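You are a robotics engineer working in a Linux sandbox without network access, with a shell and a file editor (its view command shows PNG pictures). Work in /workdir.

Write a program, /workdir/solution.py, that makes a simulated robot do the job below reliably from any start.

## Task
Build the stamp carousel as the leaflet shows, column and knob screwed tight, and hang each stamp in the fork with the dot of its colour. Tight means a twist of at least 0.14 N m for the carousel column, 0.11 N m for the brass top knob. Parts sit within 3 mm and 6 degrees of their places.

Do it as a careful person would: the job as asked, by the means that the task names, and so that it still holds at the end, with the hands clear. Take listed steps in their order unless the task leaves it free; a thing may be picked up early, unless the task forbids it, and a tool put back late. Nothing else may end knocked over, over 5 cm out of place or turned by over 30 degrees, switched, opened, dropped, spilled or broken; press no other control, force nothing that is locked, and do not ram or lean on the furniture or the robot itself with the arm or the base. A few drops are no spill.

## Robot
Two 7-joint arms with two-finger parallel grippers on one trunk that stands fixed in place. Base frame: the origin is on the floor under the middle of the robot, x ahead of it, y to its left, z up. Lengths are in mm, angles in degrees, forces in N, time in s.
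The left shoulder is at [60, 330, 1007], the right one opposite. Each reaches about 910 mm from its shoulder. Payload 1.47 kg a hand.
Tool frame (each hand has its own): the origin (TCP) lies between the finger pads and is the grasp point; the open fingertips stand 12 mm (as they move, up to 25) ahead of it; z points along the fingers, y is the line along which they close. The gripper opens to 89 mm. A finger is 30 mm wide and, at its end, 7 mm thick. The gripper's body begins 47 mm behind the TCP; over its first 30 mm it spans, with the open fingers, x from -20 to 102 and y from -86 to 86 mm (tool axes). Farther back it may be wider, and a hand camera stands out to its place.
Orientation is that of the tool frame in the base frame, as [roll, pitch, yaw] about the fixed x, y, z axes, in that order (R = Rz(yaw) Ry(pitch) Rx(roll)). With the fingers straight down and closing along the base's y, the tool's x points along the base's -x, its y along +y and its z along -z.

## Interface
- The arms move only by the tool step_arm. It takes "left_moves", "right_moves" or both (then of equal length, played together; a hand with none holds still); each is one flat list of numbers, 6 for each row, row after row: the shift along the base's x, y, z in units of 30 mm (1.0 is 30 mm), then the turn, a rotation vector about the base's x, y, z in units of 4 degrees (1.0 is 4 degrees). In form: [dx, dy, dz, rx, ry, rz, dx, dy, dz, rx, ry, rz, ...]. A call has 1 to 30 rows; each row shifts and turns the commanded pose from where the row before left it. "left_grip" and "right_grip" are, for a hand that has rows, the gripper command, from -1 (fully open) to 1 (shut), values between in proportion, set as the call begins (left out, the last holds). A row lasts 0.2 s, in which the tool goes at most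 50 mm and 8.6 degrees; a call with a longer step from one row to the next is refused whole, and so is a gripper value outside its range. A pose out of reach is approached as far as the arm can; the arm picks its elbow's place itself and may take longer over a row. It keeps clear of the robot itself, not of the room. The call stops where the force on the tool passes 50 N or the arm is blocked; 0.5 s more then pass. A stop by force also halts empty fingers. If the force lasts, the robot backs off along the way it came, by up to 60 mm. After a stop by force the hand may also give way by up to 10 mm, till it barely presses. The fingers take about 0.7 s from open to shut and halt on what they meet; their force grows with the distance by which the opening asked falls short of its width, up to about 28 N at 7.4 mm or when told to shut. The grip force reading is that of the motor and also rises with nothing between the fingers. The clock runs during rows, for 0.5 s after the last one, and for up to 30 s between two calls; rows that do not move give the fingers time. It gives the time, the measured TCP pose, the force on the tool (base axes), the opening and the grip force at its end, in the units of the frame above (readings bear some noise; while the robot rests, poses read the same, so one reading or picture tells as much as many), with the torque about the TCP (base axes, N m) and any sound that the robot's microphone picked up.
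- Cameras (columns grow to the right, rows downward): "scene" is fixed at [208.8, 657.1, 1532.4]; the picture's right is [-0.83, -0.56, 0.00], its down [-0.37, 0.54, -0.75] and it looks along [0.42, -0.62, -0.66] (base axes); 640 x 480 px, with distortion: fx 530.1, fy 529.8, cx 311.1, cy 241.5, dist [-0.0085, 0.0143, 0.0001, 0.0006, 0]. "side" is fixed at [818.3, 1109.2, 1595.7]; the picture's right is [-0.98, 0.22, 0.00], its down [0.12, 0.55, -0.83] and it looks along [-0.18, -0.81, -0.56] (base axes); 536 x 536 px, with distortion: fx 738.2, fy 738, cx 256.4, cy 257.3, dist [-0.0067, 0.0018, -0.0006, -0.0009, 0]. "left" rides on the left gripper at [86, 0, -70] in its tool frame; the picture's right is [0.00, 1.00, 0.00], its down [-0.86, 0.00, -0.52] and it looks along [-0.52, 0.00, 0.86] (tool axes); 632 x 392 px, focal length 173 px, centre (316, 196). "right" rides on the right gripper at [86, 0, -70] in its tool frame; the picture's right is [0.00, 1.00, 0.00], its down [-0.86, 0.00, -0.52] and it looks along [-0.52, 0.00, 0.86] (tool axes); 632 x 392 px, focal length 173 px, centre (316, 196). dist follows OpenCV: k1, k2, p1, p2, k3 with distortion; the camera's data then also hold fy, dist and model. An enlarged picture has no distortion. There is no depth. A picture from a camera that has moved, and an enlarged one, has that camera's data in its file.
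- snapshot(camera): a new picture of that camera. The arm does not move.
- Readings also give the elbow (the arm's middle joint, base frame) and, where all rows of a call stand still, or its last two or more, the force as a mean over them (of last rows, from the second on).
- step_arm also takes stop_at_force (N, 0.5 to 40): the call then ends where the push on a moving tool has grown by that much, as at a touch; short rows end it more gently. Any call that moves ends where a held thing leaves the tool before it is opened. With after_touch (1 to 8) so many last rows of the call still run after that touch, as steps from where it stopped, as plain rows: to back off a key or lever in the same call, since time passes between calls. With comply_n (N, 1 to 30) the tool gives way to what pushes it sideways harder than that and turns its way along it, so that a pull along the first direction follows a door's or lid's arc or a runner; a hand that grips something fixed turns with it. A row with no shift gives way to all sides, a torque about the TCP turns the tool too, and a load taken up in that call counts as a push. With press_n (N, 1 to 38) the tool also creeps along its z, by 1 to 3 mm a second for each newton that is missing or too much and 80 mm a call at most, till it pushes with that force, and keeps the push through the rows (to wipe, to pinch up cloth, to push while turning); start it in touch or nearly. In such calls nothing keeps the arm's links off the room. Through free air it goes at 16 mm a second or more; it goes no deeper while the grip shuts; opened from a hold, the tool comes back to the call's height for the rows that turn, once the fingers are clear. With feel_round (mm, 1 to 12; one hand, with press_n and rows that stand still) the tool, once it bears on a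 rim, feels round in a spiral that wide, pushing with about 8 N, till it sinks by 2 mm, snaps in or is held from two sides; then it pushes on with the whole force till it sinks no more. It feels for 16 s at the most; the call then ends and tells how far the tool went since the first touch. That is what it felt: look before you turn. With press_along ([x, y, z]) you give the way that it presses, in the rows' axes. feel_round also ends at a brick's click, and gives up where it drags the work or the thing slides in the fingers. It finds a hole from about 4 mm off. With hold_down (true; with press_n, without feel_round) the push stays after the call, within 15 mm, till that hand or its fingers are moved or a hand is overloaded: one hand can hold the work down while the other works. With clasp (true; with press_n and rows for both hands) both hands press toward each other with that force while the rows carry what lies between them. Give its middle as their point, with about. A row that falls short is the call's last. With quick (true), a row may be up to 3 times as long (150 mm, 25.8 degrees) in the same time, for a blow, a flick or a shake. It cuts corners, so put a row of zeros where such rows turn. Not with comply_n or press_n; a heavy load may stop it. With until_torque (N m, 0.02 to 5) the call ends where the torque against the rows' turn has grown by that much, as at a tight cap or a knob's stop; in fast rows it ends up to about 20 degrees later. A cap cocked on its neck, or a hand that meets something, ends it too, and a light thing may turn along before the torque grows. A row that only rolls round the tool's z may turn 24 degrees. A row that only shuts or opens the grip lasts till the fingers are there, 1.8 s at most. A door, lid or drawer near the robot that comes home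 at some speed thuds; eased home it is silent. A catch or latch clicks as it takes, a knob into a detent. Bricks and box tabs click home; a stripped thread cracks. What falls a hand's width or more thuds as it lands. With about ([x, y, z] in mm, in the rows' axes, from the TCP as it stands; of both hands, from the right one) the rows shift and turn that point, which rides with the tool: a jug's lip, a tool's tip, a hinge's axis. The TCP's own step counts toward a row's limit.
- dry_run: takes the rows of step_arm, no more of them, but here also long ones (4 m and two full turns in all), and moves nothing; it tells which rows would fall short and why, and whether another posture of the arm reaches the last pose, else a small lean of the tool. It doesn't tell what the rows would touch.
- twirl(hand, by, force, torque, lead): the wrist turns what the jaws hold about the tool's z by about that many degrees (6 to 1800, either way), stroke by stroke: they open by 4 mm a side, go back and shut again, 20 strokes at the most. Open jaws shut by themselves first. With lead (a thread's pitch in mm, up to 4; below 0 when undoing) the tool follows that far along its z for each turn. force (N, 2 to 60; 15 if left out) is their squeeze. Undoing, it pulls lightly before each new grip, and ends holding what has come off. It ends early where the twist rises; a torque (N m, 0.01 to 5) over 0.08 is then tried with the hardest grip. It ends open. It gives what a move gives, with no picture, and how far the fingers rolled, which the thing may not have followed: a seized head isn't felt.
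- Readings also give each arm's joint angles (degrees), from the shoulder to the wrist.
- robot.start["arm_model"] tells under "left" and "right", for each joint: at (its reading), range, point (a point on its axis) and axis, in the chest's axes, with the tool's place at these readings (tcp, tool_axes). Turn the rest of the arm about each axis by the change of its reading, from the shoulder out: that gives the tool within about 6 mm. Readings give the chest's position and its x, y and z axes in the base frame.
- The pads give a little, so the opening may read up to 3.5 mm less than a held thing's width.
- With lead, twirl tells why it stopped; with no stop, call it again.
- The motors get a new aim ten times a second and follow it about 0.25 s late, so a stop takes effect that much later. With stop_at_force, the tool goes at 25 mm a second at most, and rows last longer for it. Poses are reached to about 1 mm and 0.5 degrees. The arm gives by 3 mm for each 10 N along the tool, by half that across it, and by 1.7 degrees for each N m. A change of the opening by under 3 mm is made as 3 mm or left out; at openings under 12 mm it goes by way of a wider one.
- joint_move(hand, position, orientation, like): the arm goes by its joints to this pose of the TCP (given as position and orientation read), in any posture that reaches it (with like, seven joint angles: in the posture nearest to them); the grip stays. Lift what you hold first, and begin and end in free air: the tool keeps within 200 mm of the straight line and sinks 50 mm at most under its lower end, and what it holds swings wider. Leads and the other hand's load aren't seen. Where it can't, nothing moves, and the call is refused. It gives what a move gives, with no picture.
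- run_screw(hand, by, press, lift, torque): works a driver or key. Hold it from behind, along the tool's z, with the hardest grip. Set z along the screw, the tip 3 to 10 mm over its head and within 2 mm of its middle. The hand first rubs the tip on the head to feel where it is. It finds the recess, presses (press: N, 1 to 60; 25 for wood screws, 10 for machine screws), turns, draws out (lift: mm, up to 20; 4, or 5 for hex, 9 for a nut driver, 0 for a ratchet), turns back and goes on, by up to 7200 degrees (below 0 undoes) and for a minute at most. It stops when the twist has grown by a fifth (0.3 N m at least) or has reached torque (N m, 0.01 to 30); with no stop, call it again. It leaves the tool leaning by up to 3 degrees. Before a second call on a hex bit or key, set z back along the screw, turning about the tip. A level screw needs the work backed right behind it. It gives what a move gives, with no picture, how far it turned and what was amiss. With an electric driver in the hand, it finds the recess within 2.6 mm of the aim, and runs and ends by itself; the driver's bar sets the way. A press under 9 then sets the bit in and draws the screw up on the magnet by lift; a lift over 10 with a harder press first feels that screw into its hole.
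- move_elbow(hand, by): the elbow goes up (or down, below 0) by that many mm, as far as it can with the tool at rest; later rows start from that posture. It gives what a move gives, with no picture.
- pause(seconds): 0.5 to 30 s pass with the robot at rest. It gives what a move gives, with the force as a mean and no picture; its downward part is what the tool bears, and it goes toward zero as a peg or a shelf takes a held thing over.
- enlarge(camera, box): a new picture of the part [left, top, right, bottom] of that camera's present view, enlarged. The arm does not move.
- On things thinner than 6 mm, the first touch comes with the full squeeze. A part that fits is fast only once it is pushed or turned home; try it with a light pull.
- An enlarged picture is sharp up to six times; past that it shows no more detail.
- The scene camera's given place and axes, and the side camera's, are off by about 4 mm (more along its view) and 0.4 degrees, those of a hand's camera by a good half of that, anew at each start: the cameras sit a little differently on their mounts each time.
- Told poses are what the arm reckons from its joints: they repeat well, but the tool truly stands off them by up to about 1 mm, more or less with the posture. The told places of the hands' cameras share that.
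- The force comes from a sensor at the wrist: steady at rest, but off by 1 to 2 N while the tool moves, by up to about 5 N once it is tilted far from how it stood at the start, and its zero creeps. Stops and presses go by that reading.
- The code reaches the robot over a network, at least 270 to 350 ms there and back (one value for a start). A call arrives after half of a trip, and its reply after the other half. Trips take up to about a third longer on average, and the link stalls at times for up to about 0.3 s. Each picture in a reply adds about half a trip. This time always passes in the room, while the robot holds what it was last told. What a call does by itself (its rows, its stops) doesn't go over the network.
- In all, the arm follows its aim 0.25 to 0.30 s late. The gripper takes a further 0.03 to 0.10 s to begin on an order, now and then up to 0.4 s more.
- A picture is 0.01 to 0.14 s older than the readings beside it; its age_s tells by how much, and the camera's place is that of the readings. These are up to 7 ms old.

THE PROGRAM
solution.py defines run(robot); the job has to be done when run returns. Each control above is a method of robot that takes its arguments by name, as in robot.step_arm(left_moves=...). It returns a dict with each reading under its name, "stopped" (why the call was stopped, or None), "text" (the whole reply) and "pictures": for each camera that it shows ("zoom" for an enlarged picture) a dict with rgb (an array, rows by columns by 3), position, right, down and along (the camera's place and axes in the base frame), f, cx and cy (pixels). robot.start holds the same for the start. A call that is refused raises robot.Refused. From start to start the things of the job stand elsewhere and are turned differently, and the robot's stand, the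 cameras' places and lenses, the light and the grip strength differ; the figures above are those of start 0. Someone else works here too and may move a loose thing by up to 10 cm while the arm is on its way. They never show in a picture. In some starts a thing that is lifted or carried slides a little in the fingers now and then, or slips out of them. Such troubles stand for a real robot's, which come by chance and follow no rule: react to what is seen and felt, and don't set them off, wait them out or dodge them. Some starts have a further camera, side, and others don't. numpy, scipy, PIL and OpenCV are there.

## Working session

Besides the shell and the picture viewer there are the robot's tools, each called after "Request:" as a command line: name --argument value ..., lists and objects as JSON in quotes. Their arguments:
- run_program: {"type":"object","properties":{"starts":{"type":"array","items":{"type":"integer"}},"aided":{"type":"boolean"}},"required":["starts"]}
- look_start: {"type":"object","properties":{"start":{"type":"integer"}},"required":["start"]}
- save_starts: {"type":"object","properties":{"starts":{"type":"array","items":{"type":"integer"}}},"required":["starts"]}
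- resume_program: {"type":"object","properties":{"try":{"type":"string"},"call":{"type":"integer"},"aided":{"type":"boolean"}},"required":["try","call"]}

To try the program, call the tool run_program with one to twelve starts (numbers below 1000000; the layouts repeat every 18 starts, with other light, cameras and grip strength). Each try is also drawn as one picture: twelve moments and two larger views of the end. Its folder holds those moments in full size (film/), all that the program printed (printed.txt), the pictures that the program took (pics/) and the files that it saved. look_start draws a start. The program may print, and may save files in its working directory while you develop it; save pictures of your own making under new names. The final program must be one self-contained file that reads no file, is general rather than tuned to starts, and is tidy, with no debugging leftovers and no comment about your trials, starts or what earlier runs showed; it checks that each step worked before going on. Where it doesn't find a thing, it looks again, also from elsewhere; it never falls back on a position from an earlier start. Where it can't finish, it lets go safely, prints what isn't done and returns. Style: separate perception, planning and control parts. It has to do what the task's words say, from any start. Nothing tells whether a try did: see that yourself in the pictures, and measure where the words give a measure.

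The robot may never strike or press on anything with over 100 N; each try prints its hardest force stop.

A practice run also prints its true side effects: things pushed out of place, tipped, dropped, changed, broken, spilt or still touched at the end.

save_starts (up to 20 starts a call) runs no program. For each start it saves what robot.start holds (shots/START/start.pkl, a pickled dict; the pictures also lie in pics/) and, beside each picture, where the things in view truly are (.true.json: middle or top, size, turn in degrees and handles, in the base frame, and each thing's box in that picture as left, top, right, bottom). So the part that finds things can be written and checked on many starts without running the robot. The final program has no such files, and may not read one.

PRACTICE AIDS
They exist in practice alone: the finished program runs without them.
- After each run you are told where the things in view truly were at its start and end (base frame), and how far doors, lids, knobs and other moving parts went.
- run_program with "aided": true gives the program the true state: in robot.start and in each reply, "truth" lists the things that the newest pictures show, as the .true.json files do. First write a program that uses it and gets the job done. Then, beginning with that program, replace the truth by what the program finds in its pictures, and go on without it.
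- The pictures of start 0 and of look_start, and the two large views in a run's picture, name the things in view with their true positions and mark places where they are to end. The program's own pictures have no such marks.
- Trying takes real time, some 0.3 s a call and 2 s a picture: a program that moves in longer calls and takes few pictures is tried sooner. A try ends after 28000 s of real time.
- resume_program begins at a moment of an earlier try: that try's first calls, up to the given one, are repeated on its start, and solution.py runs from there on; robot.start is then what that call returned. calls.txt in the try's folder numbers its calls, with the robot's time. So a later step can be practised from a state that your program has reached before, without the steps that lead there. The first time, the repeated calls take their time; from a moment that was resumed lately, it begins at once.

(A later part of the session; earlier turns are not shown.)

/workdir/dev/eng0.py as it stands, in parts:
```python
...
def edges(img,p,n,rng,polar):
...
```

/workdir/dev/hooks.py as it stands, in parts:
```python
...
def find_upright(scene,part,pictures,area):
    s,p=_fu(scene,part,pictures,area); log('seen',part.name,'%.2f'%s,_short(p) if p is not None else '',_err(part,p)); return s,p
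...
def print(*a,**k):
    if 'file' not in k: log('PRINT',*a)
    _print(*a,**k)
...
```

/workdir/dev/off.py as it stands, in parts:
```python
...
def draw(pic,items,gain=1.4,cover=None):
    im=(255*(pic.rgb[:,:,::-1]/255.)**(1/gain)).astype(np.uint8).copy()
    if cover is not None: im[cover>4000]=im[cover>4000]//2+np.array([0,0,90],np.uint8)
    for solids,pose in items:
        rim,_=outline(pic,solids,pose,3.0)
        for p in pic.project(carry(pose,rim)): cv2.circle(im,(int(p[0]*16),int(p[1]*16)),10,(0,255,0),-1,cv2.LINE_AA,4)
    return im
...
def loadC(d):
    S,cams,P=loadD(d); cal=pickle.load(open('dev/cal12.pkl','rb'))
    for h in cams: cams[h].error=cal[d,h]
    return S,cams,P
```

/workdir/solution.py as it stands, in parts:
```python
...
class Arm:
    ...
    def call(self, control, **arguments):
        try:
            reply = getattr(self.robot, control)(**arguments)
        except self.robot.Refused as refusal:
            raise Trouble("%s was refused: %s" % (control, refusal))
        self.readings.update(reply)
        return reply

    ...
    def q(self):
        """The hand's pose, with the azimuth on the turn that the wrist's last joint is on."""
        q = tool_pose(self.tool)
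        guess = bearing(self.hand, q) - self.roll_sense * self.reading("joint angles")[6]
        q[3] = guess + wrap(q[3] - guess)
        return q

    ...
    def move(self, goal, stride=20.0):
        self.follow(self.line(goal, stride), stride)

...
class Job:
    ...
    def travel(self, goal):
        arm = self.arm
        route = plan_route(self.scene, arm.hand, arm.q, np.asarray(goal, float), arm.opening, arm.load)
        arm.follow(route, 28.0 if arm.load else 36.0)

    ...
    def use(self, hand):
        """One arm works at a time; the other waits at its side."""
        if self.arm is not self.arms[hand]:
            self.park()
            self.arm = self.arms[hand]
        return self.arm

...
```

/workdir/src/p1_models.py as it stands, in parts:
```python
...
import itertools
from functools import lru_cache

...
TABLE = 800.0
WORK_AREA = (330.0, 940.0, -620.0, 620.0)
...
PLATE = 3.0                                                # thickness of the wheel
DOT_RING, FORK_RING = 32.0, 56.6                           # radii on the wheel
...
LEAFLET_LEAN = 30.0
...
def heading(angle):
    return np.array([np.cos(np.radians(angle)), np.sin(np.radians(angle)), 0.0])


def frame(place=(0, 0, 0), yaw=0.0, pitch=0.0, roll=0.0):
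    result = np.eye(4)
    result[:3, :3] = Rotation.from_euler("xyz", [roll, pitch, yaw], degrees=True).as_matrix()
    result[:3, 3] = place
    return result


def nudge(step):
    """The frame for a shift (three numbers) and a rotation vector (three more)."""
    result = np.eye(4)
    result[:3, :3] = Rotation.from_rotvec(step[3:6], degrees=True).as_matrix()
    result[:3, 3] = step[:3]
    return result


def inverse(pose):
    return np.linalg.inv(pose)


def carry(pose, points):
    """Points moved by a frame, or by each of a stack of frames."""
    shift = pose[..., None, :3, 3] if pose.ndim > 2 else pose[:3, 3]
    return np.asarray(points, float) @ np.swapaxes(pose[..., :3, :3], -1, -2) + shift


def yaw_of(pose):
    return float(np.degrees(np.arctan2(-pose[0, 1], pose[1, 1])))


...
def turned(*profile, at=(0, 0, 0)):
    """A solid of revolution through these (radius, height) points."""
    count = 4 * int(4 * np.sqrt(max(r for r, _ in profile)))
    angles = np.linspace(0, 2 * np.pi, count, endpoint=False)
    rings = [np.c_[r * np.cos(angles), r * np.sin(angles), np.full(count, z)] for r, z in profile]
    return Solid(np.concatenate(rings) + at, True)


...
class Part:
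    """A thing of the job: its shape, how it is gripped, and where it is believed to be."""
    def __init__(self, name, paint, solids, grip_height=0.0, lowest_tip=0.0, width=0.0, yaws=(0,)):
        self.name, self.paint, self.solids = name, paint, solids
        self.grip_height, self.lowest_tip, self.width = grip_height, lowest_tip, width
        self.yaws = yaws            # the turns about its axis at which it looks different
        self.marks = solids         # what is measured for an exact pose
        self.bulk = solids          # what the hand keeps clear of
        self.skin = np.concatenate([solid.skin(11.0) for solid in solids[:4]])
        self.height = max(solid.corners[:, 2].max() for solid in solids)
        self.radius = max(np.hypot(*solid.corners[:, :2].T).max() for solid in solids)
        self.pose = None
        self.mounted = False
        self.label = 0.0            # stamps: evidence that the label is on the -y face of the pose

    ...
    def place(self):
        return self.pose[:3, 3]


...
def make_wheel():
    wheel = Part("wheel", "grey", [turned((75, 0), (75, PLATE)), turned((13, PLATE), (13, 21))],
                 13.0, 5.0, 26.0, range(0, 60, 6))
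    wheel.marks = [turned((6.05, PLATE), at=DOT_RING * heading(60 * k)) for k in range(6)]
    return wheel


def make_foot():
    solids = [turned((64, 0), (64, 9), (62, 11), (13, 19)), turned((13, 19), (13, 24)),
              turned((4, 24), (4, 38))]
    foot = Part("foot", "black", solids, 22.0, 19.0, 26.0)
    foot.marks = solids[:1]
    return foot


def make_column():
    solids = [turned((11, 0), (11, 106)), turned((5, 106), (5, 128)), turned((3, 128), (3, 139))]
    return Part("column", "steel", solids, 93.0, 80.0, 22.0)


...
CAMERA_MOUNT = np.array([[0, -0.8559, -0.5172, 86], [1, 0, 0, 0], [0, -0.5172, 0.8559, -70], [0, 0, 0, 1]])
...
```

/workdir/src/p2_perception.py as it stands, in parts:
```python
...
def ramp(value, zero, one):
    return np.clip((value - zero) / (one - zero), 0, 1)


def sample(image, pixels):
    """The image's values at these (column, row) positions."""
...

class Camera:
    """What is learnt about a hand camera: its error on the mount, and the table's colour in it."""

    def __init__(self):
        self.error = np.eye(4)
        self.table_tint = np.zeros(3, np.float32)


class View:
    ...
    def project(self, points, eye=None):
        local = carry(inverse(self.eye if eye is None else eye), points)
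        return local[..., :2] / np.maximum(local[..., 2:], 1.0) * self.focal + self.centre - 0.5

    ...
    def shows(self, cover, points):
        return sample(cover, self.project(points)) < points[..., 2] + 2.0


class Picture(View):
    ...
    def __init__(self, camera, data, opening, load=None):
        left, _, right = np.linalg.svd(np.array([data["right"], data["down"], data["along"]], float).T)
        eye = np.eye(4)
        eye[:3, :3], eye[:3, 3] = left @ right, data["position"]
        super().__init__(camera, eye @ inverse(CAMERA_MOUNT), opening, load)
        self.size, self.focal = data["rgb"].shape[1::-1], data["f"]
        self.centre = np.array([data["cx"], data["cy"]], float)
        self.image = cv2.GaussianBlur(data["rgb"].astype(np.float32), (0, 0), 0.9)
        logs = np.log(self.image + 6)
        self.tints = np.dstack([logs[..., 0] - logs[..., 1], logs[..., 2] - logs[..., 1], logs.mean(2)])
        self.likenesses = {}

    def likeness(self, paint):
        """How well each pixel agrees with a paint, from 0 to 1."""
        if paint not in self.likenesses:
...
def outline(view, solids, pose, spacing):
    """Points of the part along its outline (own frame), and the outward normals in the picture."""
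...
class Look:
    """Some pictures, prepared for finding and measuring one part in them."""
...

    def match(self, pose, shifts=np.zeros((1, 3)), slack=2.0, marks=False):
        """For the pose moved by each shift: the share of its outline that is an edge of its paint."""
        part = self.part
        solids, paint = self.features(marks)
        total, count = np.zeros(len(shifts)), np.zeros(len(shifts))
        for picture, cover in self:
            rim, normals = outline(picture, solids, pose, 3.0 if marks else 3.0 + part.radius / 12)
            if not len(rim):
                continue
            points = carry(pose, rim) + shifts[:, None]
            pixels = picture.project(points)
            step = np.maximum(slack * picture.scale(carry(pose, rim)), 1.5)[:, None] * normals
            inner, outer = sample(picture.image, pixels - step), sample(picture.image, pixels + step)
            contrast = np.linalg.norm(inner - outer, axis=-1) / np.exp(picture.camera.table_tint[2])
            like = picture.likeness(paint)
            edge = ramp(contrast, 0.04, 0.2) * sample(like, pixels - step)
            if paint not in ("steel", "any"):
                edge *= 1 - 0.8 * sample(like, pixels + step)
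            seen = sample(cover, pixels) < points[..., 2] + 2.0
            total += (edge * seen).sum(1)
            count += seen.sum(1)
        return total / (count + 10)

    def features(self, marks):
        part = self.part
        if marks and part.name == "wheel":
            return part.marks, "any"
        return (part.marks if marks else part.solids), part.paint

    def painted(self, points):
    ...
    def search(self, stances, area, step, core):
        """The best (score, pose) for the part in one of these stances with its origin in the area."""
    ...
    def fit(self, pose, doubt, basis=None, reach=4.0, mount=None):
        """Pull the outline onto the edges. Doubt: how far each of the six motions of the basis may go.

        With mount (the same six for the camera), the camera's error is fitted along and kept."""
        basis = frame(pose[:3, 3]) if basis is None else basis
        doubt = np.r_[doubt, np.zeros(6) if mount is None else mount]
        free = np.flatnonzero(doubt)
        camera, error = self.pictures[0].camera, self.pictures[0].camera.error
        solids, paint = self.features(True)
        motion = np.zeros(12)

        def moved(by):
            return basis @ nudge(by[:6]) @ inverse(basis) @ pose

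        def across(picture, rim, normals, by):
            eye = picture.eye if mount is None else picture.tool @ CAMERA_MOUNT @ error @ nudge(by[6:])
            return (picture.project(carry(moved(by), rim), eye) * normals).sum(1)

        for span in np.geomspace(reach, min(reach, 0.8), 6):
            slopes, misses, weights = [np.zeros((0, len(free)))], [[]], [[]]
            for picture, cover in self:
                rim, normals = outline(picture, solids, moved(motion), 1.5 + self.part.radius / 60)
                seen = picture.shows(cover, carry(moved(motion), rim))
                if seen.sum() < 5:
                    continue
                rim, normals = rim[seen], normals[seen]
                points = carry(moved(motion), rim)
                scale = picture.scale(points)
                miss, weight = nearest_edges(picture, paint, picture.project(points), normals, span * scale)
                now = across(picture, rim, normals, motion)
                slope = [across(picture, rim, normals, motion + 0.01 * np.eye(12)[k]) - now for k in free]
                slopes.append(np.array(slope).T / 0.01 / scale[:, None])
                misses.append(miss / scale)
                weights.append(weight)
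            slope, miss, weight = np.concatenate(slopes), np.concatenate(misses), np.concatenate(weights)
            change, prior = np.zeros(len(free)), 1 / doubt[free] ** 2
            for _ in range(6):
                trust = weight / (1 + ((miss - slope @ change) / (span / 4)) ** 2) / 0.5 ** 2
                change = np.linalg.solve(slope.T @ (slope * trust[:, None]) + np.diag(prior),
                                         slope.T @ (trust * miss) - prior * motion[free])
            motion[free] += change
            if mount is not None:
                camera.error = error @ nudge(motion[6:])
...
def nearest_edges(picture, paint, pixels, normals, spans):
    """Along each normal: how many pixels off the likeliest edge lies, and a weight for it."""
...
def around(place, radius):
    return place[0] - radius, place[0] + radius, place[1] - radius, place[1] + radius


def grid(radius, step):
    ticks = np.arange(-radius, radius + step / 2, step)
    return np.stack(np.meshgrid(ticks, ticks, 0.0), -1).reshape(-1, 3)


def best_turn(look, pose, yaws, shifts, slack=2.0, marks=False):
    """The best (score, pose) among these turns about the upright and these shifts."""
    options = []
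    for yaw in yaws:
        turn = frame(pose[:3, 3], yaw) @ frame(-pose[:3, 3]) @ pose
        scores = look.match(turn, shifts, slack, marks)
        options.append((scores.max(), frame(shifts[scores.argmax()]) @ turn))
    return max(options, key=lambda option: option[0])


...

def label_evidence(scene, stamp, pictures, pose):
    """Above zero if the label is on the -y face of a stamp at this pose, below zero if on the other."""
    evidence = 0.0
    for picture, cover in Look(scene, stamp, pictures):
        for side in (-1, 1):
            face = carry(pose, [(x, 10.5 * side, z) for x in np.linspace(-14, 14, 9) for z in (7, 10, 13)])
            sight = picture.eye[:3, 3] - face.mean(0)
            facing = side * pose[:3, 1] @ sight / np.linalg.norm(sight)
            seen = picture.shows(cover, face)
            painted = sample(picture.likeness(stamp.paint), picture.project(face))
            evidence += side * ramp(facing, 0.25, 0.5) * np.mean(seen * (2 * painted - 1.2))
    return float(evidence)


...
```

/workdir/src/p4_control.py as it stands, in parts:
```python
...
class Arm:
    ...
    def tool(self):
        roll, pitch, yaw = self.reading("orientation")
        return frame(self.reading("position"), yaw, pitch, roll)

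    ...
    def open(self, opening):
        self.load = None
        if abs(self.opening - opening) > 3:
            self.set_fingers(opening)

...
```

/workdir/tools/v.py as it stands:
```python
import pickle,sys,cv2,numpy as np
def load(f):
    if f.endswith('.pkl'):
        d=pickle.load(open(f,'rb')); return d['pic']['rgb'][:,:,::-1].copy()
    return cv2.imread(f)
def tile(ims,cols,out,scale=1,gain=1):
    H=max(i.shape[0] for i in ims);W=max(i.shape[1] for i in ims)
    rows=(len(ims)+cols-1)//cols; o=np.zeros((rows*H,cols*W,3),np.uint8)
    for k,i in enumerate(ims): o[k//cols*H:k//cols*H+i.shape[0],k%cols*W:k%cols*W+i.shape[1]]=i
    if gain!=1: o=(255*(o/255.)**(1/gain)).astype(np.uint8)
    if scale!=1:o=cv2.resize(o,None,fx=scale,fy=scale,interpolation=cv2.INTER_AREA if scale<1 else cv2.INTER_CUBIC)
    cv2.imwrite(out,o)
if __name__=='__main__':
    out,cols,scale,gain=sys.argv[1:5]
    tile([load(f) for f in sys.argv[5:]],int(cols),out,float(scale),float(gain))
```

View /tmp/a.png

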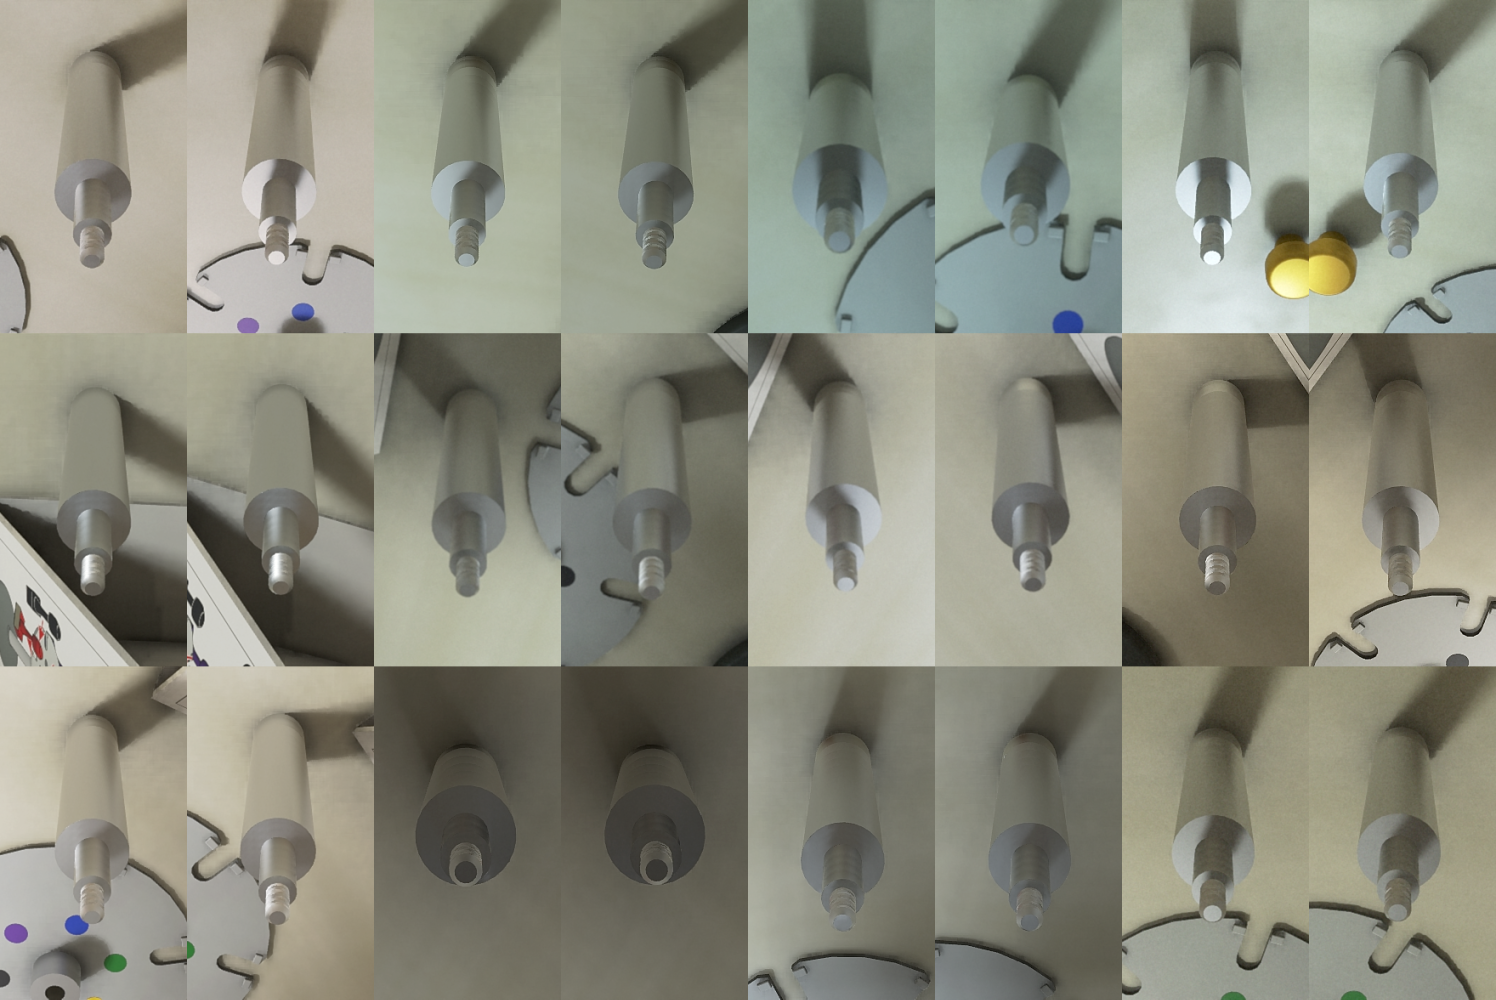

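```bash
cd /workdir && cat > dev/t9.py <<'E'
exec(open('dev/off.py').read())
def sharp(look,pose,shifts,solids_list,px,lo,hi,mode):
    tot=np.zeros(len(shifts)); cnt=np.zeros(len(shifts))
    for pic,cover in look:
      if not hasattr(pic,'noise'):
        pic.lg=np.log(pic.image+6); g=np.linalg.norm(pic.lg[:,3:]-pic.lg[:,:-3],axis=2); pic.noise=np.median(g[::3,::3])
      for solids in solids_list:
        rim,n=outline(pic,solids,pose,1.5); pts=carry(pose,rim)+shifts[:,None]; pix=pic.project(pts); t=np.c_[-n[:,1],n[:,0]]
        d=sum(sample(pic.lg,pix+px*n+k*t)-sample(pic.lg,pix-px*n+k*t) for k in(-2,0,2))/3
        c=np.linalg.norm(d,axis=-1)
        if mode==1:
            a=sum(sample(pic.lg,pix+px*t+k*n)-sample(pic.lg,pix-px*t+k*n) for k in(-2,0,2))/3; c=c-np.linalg.norm(a,axis=-1)
        seen=sample(cover,pix)<pts[...,2]+2
        tot+=(ramp(c,lo*pic.noise,hi*pic.noise)*seen).sum(1); cnt+=seen.sum(1)
    return tot/(cnt+10)
G=grid(12,0.6); R={}
for d in sorted(glob.glob('runs/012_*')):
    S,cams,P=loadC(d)
    for p in [p for p in P if p.tag=='hover column']:
        look=Look(S,S.column,[p]); C=S.column
        s0,p0=find_upright(S,C,[p],around(C.place+(1,-1,0),12)); R.setdefault('old',[]).append([np.linalg.norm(p0[:2,3]-C.place[:2]),s0,0])
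        disc=[turned((11,106))]
        for k,(sl,px,lo,hi,m) in dict(a=([C.solids],1.5,1,4,0),b=([C.solids],1.5,0,3,1),c=([C.solids,disc],1.5,0,3,1),d=([C.solids,disc],1.5,0.5,4,1),e=([C.solids,disc],1.5,1,4,0)).items():
            s=sharp(look,C.pose,G,sl,px,lo,hi,m); b=s.argmax(); far=np.linalg.norm(G-G[b],axis=1)>5
            R.setdefault(k,[]).append([np.linalg.norm(G[b]),s[b],s[far].max()])
for k,v in R.items():
    v=np.array(v); print(k,len(v),'err',np.sort(v[:,0])[[len(v)//2,-3,-2,-1]],'score min',np.sort(v[:,1])[:3],'false max',np.sort(v[:,2])[-3:],'margin',np.sort(v[:,1]-v[:,2])[:3])
E
time python3 dev/t9.py
```

```text
old 34 err [ 0.73  4.72  6.98 11.8 ] score min [0.27 0.35 0.44] false max [0. 0. 0.] margin [0.27 0.35 0.44]
a 34 err [0.85 1.9  1.9  2.16] score min [0.72 0.77 0.8 ] false max [0.73 0.73 0.74] margin [0.13 0.14 0.14]
b 34 err [0.85 2.16 2.16 2.16] score min [0.69 0.74 0.78] false max [0.6  0.61 0.61] margin [0.2 0.2 0.2]
c 34 err [0.6  1.34 1.34 1.9 ] score min [0.73 0.78 0.8 ] false max [0.51 0.52 0.54] margin [0.3  0.3  0.31]
d 34 err [0.6  1.34 1.34 1.9 ] score min [0.69 0.75 0.75] false max [0.47 0.48 0.49] margin [0.32 0.34 0.35]
e 34 err [0.6  1.34 1.34 2.16] score min [0.76 0.84 0.84] false max [0.67 0.67 0.68] margin [0.23 0.24 0.25]
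real	0m10.360s
user	0m10.962s
sys	0m0.687s
```

```bash
cd /workdir && cat > dev/d2.py <<'E'

def run(robot):
    np.set_printoptions(precision=2,suppress=True,linewidth=200)
    job=Job(robot); arm=job.use('left'); arm.move(np.r_[arm.q[:2],1130,arm.q[3:]]); job.travel((560,150,1020,10,0))
    f=open('log.txt','w'); q0=arm.q; cmd=np.zeros(3); rng=np.random.default_rng(1)
    def go(rows,tag,**k):
        nonlocal cmd
        rows=np.array(rows,float); cmd=cmd+rows.sum(0)
        r=arm.call('step_arm',left_moves=[v for x in rows for v in (*(x/30),0,0,0)],**k)
        print(tag,'cmd',cmd,'err',arm.q-q0-np.r_[cmd,0,0],r['time'],file=f); return arm.q-q0-np.r_[cmd,0,0]
    Z=[(0,0,0)]*2
    for i in range(8): go([(0.3,0,0)]+Z,'x.3')
    for name,n,size,kw in(('one3',1,3,{}),('one6',1,6,{}),('one12',1,12,{}),('six1',6,1,{}),('three2',3,2,{}),('two3',2,3,{}),('six1f',6,1,dict(stop_at_force=3)),('two3f',2,3,dict(stop_at_force=3)),('12x.5',12,.5,{})):
        E=[]
        for i in range(6):
            s=rng.uniform(-.7,.7,2); go([(*s,n*size)],name+' up'); E.append(go([(0,0,-size)]*n+Z,name,**kw))
        print(name,'mean',np.mean(E,0),'sd',np.std(E,0))
E
cat src/p*.py dev/d2.py > solution.py
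```

```text
(no output)
```

Request:
run_program --starts '[36]'

```text
start 36: the program ran to its end; ended at 197 s after 119 calls; force stops 0; side effects: none; picture: runs/013_start36/film.png
truly, at the start (base frame, mm): iron carousel foot middle [675.0, 92.0, 819.0], turned 159.0 degrees; carousel wheel middle [571.0, 346.0, 811.0], turned -111.0 degrees; red office stamp middle [589.0, -125.0, 837.0], turned -68.0 degrees; yellow office stamp middle [521.0, 45.0, 837.0], turned 61.0 degrees; green office stamp middle [586.0, -257.0, 837.0], turned 92.0 degrees; blue office stamp middle [708.0, -124.0, 837.0], turned -100.0 degrees; purple office stamp middle [733.0, -284.0, 837.0], turned 148.0 degrees; black office stamp middle [790.0, -194.0, 837.0], turned -102.0 degrees; carousel column middle [729.0, 321.0, 869.0], turned 5.0 degrees; brass top knob middle [761.0, 393.0, 813.0], turned 35.0 degrees
truly, at the end (base frame, mm): iron carousel foot middle [675.0, 92.0, 819.0], turned 159.0 degrees; carousel wheel middle [571.0, 346.0, 811.0], turned -111.0 degrees; red office stamp middle [589.0, -125.0, 837.0], turned -68.0 degrees; yellow office stamp middle [521.0, 45.0, 837.0], turned 61.0 degrees; green office stamp middle [586.0, -257.0, 837.0], turned 92.0 degrees; blue office stamp middle [708.0, -124.0, 837.0], turned -100.0 degrees; purple office stamp middle [733.0, -284.0, 837.0], turned 148.0 degrees; black office stamp middle [790.0, -194.0, 837.0], turned -102.0 degrees; carousel column middle [729.0, 321.0, 869.0], turned 5.0 degrees; brass top knob middle [761.0, 393.0, 813.0], turned 35.0 degrees; stamp carousel leaflet middle [874.0, 70.0, 933.0], turned -90.0 degrees; top tissue drawer middle [648.0, -25.0,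 666.0], slid to 0.0 (shut 0.0, open 336.0)
truly, parts that move: top tissue drawer slides from 0 (shut) to 336 (open) mm: 0 at the start, 0 to 0 on the way, 0 at the end
one3 mean [ 0.41 -0.14 -0.18  0.    0.  ] sd [0.14 0.21 0.41 0.   0.  ]
one6 mean [ 0.28  0.28 -0.12 -0.    0.  ] sd [0.23 0.22 0.39 0.   0.  ]
one12 mean [ 0.35  0.31 -0.33 -0.    0.  ] sd [0.15 0.22 0.24 0.   0.  ]
six1 mean [ 0.57  0.23 -0.12 -0.    0.  ] sd [0.22 0.22 0.23 0.   0.  ]
three2 mean [ 0.35  0.23  0.02 -0.    0.  ] sd [0.2  0.17 0.23 0.   0.  ]
two3 mean [ 0.62  0.19 -0.18  0.    0.  ] sd [0.18 0.24 0.22 0.   0.  ]
six1f mean [ 0.48  0.27 -0.32 -0.    0.  ] sd [0.18 0.26 0.2  0.   0.  ]
two3f mean [ 0.65  0.01 -0.23 -0.    0.  ] sd [0.14 0.12 0.14 0.   0.  ]
12x.5 mean [0.39 0.16 0.12 0.   0.  ] sd [0.22 0.22 0.27 0.   0.  ]
```

```bash
cd /workdir && cat runs/013_start36/printed.txt; sed -n '1,44p' runs/013_start36/log.txt
```

```text
one3 mean [ 0.41 -0.14 -0.18  0.    0.  ] sd [0.14 0.21 0.41 0.   0.  ]
one6 mean [ 0.28  0.28 -0.12 -0.    0.  ] sd [0.23 0.22 0.39 0.   0.  ]
one12 mean [ 0.35  0.31 -0.33 -0.    0.  ] sd [0.15 0.22 0.24 0.   0.  ]
six1 mean [ 0.57  0.23 -0.12 -0.    0.  ] sd [0.22 0.22 0.23 0.   0.  ]
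three2 mean [ 0.35  0.23  0.02 -0.    0.  ] sd [0.2  0.17 0.23 0.   0.  ]
two3 mean [ 0.62  0.19 -0.18  0.    0.  ] sd [0.18 0.24 0.22 0.   0.  ]
six1f mean [ 0.48  0.27 -0.32 -0.    0.  ] sd [0.18 0.26 0.2  0.   0.  ]
two3f mean [ 0.65  0.01 -0.23 -0.    0.  ] sd [0.14 0.12 0.14 0.   0.  ]
12x.5 mean [0.39 0.16 0.12 0.   0.  ] sd [0.22 0.22 0.27 0.   0.  ]
x.3 cmd [0.3 0.  0. ] err [-0.3  0.   0.2  0.   0. ] 12.7
x.3 cmd [0.6 0.  0. ] err [ 0.2 -0.4  0.2  0.   0. ] 14.3
x.3 cmd [0.9 0.  0. ] err [-0.1 -0.4  0.2  0.   0. ] 15.8
x.3 cmd [1.2 0.  0. ] err [-0.4 -0.4  0.1  0.   0. ] 17.3
x.3 cmd [1.5 0.  0. ] err [ 0.5 -0.4  0.2 -0.   0. ] 18.9
x.3 cmd [1.8 0.  0. ] err [ 0.2 -0.4  0.2 -0.   0. ] 20.4
x.3 cmd [2.1 0.  0. ] err [-0.1 -0.4  0.2 -0.   0. ] 21.9
x.3 cmd [2.4 0.  0. ] err [ 0.6 -0.5  0.   0.   0. ] 23.3
one3 up cmd [2.42 0.63 3.  ] err [0.68 0.37 0.2  0.   0.  ] 24.4
one3 cmd [2.42 0.63 0.  ] err [ 0.48  0.27  0.5  -0.    0.  ] 25.9
one3 up cmd [1.92 1.26 3.  ] err [ 0.08 -0.26 -0.5   0.    0.  ] 27.0
one3 cmd [1.92 1.26 0.  ] err [ 0.28 -0.46 -0.3  -0.    0.  ] 28.5
one3 up cmd [1.65 1.15 3.  ] err [ 0.55 -0.05  0.2  -0.    0.  ] 29.6
one3 cmd [1.65 1.15 0.  ] err [ 0.55 -0.15  0.2   0.    0.  ] 31.2
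one3 up cmd [2.11 1.02 3.  ] err [ 0.59  0.18 -0.2   0.    0.  ] 32.4
one3 cmd [2.11 1.02 0.  ] err [ 0.59 -0.12 -0.7   0.    0.  ] 33.9
one3 up cmd [2.18 0.36 3.  ] err [ 0.02 -0.66 -0.3   0.    0.  ] 35.1
one3 cmd [2.18 0.36 0.  ] err [ 0.22 -0.16 -0.4   0.    0.  ] 36.6
one3 up cmd [2.54 0.42 3.  ] err [ 0.76  0.08 -0.2  -0.    0.  ] 37.7
one3 cmd [2.54 0.42 0.  ] err [ 0.36 -0.22 -0.4   0.    0.  ] 39.2
one6 up cmd [2.3  0.82 6.  ] err [ 0.7   0.38 -0.5  -0.    0.  ] 40.3
one6 cmd [2.3  0.82 0.  ] err [ 0.4   0.38 -0.1  -0.    0.  ] 41.8
one6 up cmd [2.02 0.75 6.  ] err [ 0.68  0.55 -0.4  -0.    0.  ] 42.9
one6 cmd [2.02 0.75 0.  ] err [ 0.48  0.55  0.1  -0.    0.  ] 44.4
one6 up cmd [1.51 0.62 6.  ] err [ 0.19  0.38 -0.3  -0.    0.  ] 45.6
one6 cmd [1.51 0.62 0.  ] err [ 0.19  0.48 -0.7   0.    0.  ] 47.1
one6 up cmd [1.1  0.29 6.  ] err [ 0.4  -0.39  0.3  -0.    0.  ] 48.2
one6 cmd [1.1  0.29 0.  ] err [ 0.6  -0.09 -0.5  -0.    0.  ] 49.8
one6 up cmd [ 1.45 -0.02  6.  ] err [ 0.05  0.12 -0.3   0.    0.  ] 50.9
one6 cmd [ 1.45 -0.02  0.  ] err [-0.05  0.12  0.   -0.    0.  ] 52.5
one6 up cmd [1.43 0.65 6.  ] err [ 0.27  0.65 -0.4   0.    0.  ] 53.6
one6 cmd [1.43 0.65 0.  ] err [0.07 0.25 0.5  0.   0.  ] 55.1
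one12 up cmd [ 2.07  0.97 12.  ] err [ 0.33  0.13  0.4  -0.    0.  ] 56.2
one12 cmd [2.07 0.97 0.  ] err [ 0.63  0.03 -0.4  -0.    0.  ] 57.7
one12 up cmd [ 2.13  0.65 12.  ] err [ 0.17 -0.05 -0.2   0.1   0.  ] 59.0
one12 cmd [2.13 0.65 0.  ] err [ 0.47  0.25  0.1  -0.    0.  ] 60.5
one12 up cmd [ 1.66  1.31 12.  ] err [-0.36  0.09  0.2  -0.    0.  ] 61.7
one12 cmd [1.66 1.31 0.  ] err [ 0.24  0.59 -0.6   0.    0.  ] 63.2
one12 up cmd [ 1.68  0.77 12.  ] err [ 0.02  0.03  0.3  -0.    0.  ] 64.4
one12 cmd [1.68 0.77 0.  ] err [ 0.32  0.63 -0.2  -0.    0.  ] 65.9
one12 up cmd [ 1.85  1.16 12.  ] err [ 0.05 -0.16 -0.1   0.    0.  ] 67.0
one12 cmd [1.85 1.16 0.  ] err [ 0.25  0.24 -0.3  -0.    0.  ] 68.5
one12 up cmd [ 2.01  1.75 12.  ] err [ 0.39  0.85  0.5  -0.    0.  ] 69.6
one12 cmd [2.01 1.75 0.  ] err [ 0.19  0.15 -0.6   0.    0.  ] 71.2
```

```bash
cd /workdir && cp -r src src_v1
python3 - <<'E'
import re
p='src/p1_models.py'; s=open(p).read()
s=s.replace('''    solids = [turned((64, 0), (64, 9), (62, 11), (13, 19)), turned((13, 19), (13, 24)),
              turned((4, 24), (4, 38))]''','''    solids = [turned((63.65, 0), (63.65, 9), (61.7, 11), (13, 19)), turned((13, 19), (13, 24)),
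              turned((4, 24), (4, 38))]''')
s=s.replace('''        self.marks = solids         # what is measured for an exact pose
''','''        self.marks = solids         # what is measured for an exact pose
        self.faces = []             # flat tops whose rims show within the outline
''')
s=s.replace('''    wheel.marks = [turned((6.05, PLATE), at=DOT_RING * heading(60 * k)) for k in range(6)]
''','''    wheel.marks = [turned((6.05, PLATE), at=DOT_RING * heading(60 * k)) for k in range(6)]
    wheel.faces = [turned((13, 21)), turned((5.25, 21))]
''')
s=s.replace('''    return Part("column", "steel", solids, 93.0, 80.0, 22.0)''','''    column = Part("column", "steel", solids, 93.0, 80.0, 22.0)
    column.faces = [turned((11, 106))]
    return column''')
open(p,'w').write(s)
p='src/p2_perception.py'; s=open(p).read()
s=s.replace('''        self.likenesses = {}

''','''        self.likenesses = {}
        self.edges = edge_field(logs)

''')
s=s.replace('''class Camera:''','''def edge_field(logs):
    """For each pixel: the doubled direction across its edge, of a length from 0 (grain) to 1 (a clear edge)."""
    dx, dy = cv2.Sobel(logs, -1, 1, 0), cv2.Sobel(logs, -1, 0, 1)
    xx, yy, xy = [cv2.GaussianBlur((a * b).sum(2), (0, 0), 1.0) for a, b in ((dx, dx), (dy, dy), (dx, dy))]
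    field = np.dstack([xx - yy, 2 * xy])
    size = np.linalg.norm(field, axis=2) + 1e-9
    grain = np.sqrt(np.median(xx + yy)) + 0.005
    return (field * (ramp(np.sqrt(size) / grain, 0.7, 3.0) / size)[..., None]).astype(np.float32)


class Camera:''')
s=s.replace('''    def features(self, marks):
        part = self.part
        if marks and part.name == "wheel":
            return part.marks, "any"
        return (part.marks if marks else part.solids), part.paint
''','''    def traces(self, picture, pose):
        """The lines by which the part is measured: points (own frame), normals, and the paint within."""
        part = self.part
        groups = [(part.marks, "any" if part.name == "wheel" else part.paint)]
        groups += [([face], "any") for face in part.faces]
        return [(*outline(picture, solids, pose, 1.5 + part.radius / 60), paint) for solids, paint in groups]

    def clarity(self, pose, shifts=np.zeros((1, 3))):
        """For the pose moved by each shift: the share of its lines that lie right on sharp edges."""
        total, count = np.zeros(len(shifts)), np.zeros(len(shifts))
        for picture, cover in self:
            for rim, normals, paint in self.traces(picture, pose):
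                if len(rim):
                    points = carry(pose, rim) + shifts[:, None]
                    pixels = picture.project(points)
                    doubled = np.c_[normals[:, 0] ** 2 - normals[:, 1] ** 2, 2 * normals[:, 0] * normals[:, 1]]
                    edge = ramp((sample(picture.edges, pixels) * doubled).sum(-1), 0.3, 0.9)
                    edge *= 0.2 + 0.8 * sample(picture.likeness(paint), pixels - 3 * normals)
                    seen = sample(cover, pixels) < points[..., 2] + 2.0
                    total += (edge * seen).sum(1)
                    count += seen.sum(1)
        return total / (count + 10)
''')
s=s.replace('''    def match(self, pose, shifts=np.zeros((1, 3)), slack=2.0, marks=False):
        """For the pose moved by each shift: the share of its outline that is an edge of its paint."""
        part = self.part
        solids, paint = self.features(marks)
        total, count = np.zeros(len(shifts)), np.zeros(len(shifts))
        for picture, cover in self:
            rim, normals = outline(picture, solids, pose, 3.0 if marks else 3.0 + part.radius / 12)''','''    def match(self, pose, shifts, slack):
        """For the pose moved by each shift: the share of its outline near an edge of its paint."""
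        part, paint = self.part, self.part.paint
        total, count = np.zeros(len(shifts)), np.zeros(len(shifts))
        for picture, cover in self:
            rim, normals = outline(picture, part.solids, pose, 3.0 + part.radius / 12)''')
s=s.replace('''            if paint not in ("steel", "any"):
                edge *=''','''            if paint != "steel":
                edge *=''')
old=s[s.index("        solids, paint = self.features(True)\n"):s.index("            slope, miss, weight = np.concatenate(slopes)")]
new='''        motion = np.zeros(12)

        def moved(by):
            return basis @ nudge(by[:6]) @ inverse(basis) @ pose

        def across(picture, rim, normals, by):
            eye = picture.eye if mount is None else picture.tool @ CAMERA_MOUNT @ error @ nudge(by[6:])
            return (picture.project(carry(moved(by), rim), eye) * normals).sum(1)

        for span in np.geomspace(reach, min(reach, 0.8), 6):
            slopes, misses, weights = [np.zeros((0, len(free)))], [[]], [[]]
            for picture, cover in self:
                for rim, normals, paint in self.traces(picture, moved(motion)):
                    seen = picture.shows(cover, carry(moved(motion), rim))
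                    if seen.sum() < 5:
                        continue
                    rim, normals = rim[seen], normals[seen]
                    points = carry(moved(motion), rim)
                    scale = picture.scale(points)
                    miss, weight = nearest_edges(picture, paint, picture.project(points), normals, span * scale)
                    now = across(picture, rim, normals, motion)
                    slope = [across(picture, rim, normals, motion + 0.01 * np.eye(12)[k]) - now for k in free]
                    slopes.append(np.array(slope).T / 0.01 / scale[:, None])
                    misses.append(miss / scale)
                    weights.append(weight)
'''
s=s.replace(old,new)
old=s[s.index("def best_turn("):s.index("def label_evidence(")]
new='''def best_turn(rate, pose, yaws, shifts):
    """The best (score, pose) by this rating among these turns about the upright and these shifts."""
    options = []
    for yaw in yaws:
        turn = frame(pose[:3, 3], yaw) @ frame(-pose[:3, 3]) @ pose
        scores = rate(turn, shifts)
        options.append((scores.max(), frame(shifts[scores.argmax()]) @ turn))
    return max(options, key=lambda option: option[0])


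def find_leaflet(scene, pictures):
    look = Look(scene, scene.leaflet, pictures)
    stances = [frame((0, 0, TABLE + 4), yaw, LEAFLET_LEAN) for yaw in (-6, -3, 0, 3, 6)]
    score, pose = look.search(stances, (600, 950, -400, 400), 10.0, (0, 0, 6))
    if score < 0.3:
        return None
    _, pose = best_turn(partial(look.match, slack=3.0), pose, np.arange(-3, 3.1, 0.75), grid(10, 2.5))
    return look.fit(pose, (5, 5, 0, 0, 0, 2))


def find_upright(scene, part, pictures, area):
    """The (score, pose) of a part that stands on the table, measured as well as the pictures allow."""
    look = Look(scene, part, pictures)
    is_disc = part in (scene.foot, scene.wheel)
    yaws = (0, 45, 90, 135) if part in scene.stamps else (0,)
    core = (45, 0, 3) if is_disc else (0, 0, part.grip_height)
    _, pose = look.search([frame((0, 0, TABLE), yaw) for yaw in yaws], area, 6.0 if is_disc else 3.0, core)
    if pose is None:
        return 0.0, None
    _, pose = best_turn(look.clarity, pose, part.yaws, grid(24 if part.paint == "steel" else 6, 0.75))
    pose = look.fit(pose, (3, 3, 0, 0, 0, 8 if len(part.yaws) > 1 else 0), reach=2.0)
    return look.clarity(pose)[0], pose


'''
s=s.replace(old,new)
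open(p,'w').write(s)
p='src/p1_models.py'; s=open(p).read()
s=s.replace("from functools import lru_cache","from functools import lru_cache, partial"); open(p,'w').write(s)
E
cat > dev/t9.py <<'E'
exec(open('dev/off.py').read())
R={}; t0=time.time()
for d in sorted(glob.glob('runs/012_*')):
    S,cams,P=loadC(d); by={p.name:p for p in S.parts}
    for p in P:
        if p.tag.startswith('hover'):
            C=by[p.tag[6:]]; s,q=find_upright(S,C,[p],around(C.place+(1,-1,0),12)); look=Look(S,C,[p])
            G=grid(24,.75); G=G[np.linalg.norm(G,axis=1)>7]; f=look.clarity(C.pose,G).max()
            e=p.tool[:3,:3].T@(q[:3,3]-C.place); y=(yaw_of(q)-yaw_of(C.pose)+90)%180-90 if C in S.stamps else 0
            R.setdefault(p.tag,[]).append([np.linalg.norm(e),s,f,e[0],y])
    sv=[p for p in P if p.tag=='survey']
    for C in S.parts[1:]:
        t=C.pose; C.pose=None; s,q=find_upright(S,C,sv,WORK_AREA); C.pose=t
        m=60 if C is S.wheel else 180
        y=(yaw_of(q)-yaw_of(C.pose)+m/2)%m-m/2 if len(C.yaws)>1 and q is not None else 0
        R.setdefault('sv '+C.name,[]).append([np.linalg.norm(q[:3,3]-C.place) if q is not None else 99,s,0,0,y])
for k,v in R.items():
    v=np.array(v); print('%-18s'%k,len(v),'err',np.sort(v[:,0])[[len(v)//2,-2,-1]],'score min',np.sort(v[:,1])[:3],'false max',np.sort(v[:,2])[-2:],'bias x %.2f'%v[:,3].mean(),'yaw',np.sort(np.abs(v[:,4]))[-2:])
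print(time.time()-t0)
E
python3 dev/t9.py
```

```text
hover column       34 err [0.66 1.56 1.63] score min [0.67 0.72 0.73] false max [0.41 0.41] bias x 0.35 yaw [0. 0.]
hover knob         20 err [0.79 1.23 1.52] score min [0.49 0.52 0.54] false max [0.34 0.36] bias x 0.28 yaw [0. 0.]
hover yellow stamp 21 err [1.68 5.13 5.17] score min [0.38 0.41 0.41] false max [0.39 0.41] bias x -0.51 yaw [1.3  2.83]
hover black stamp  21 err [0.88 1.56 2.21] score min [0.48 0.52 0.54] false max [0.39 0.4 ] bias x 0.32 yaw [ 3.84 13.65]
sv foot            12 err [0.9  1.27 1.67] score min [0.92 0.94 0.95] false max [0. 0.] bias x 0.00 yaw [0. 0.]
sv wheel           12 err [0.78 1.34 1.8 ] score min [0.81 0.82 0.83] false max [0. 0.] bias x 0.00 yaw [1.16 2.27]
sv red stamp       12 err [0.99 2.75 3.12] score min [0.69 0.77 0.78] false max [0. 0.] bias x 0.00 yaw [4.14 4.81]
sv yellow stamp    12 err [1.42 1.63 1.91] score min [0.64 0.7  0.76] false max [0. 0.] bias x 0.00 yaw [6.17 6.71]
sv green stamp     12 err [1.3  1.63 2.33] score min [0.7  0.73 0.8 ] false max [0. 0.] bias x 0.00 yaw [2.36 3.52]
sv blue stamp      12 err [1.49 1.97 2.63] score min [0.69 0.82 0.84] false max [0. 0.] bias x 0.00 yaw [1.61 2.16]
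sv purple stamp    12 err [1.13 1.71 3.27] score min [0.7  0.75 0.77] false max [0. 0.] bias x 0.00 yaw [3.78 4.13]
sv black stamp     12 err [1.48 2.07 3.53] score min [0.63 0.68 0.71] false max [0. 0.] bias x 0.00 yaw [2.77 4.89]
sv knob            12 err [1.05 1.54 1.61] score min [0.81 0.83 0.85] false max [0. 0.] bias x 0.00 yaw [0. 0.]
sv column          12 err [  1.5  270.01 307.53] score min [0.32 0.52 0.57] false max [0. 0.] bias x 0.00 yaw [0. 0.]
128.49075651168823
```

```bash
cd /workdir && cat > dev/t8.py <<'E'
exec(open('dev/off.py').read())
ims=[]
for d in sorted(glob.glob('runs/012_*'))[:int(sys.argv[1])]:
    S,cams,P=loadC(d); by={p.name:p for p in S.parts}
    for p in [p for p in P if p.tag in('hover yellow stamp','hover knob')][:3]:
        C=by[p.tag[6:]]; im=draw(p,[(C.solids,C.pose)],1.3); c=p.project(carry(C.pose,(0,0,C.height/2))); x=int(np.clip(c[0]-150,0,332)); ims.append(im[:,x:x+300])
tile(ims[:10],5,'/tmp/a.png',1,1)
E
python3 dev/t8.py 4
```

```text
(no output)
```

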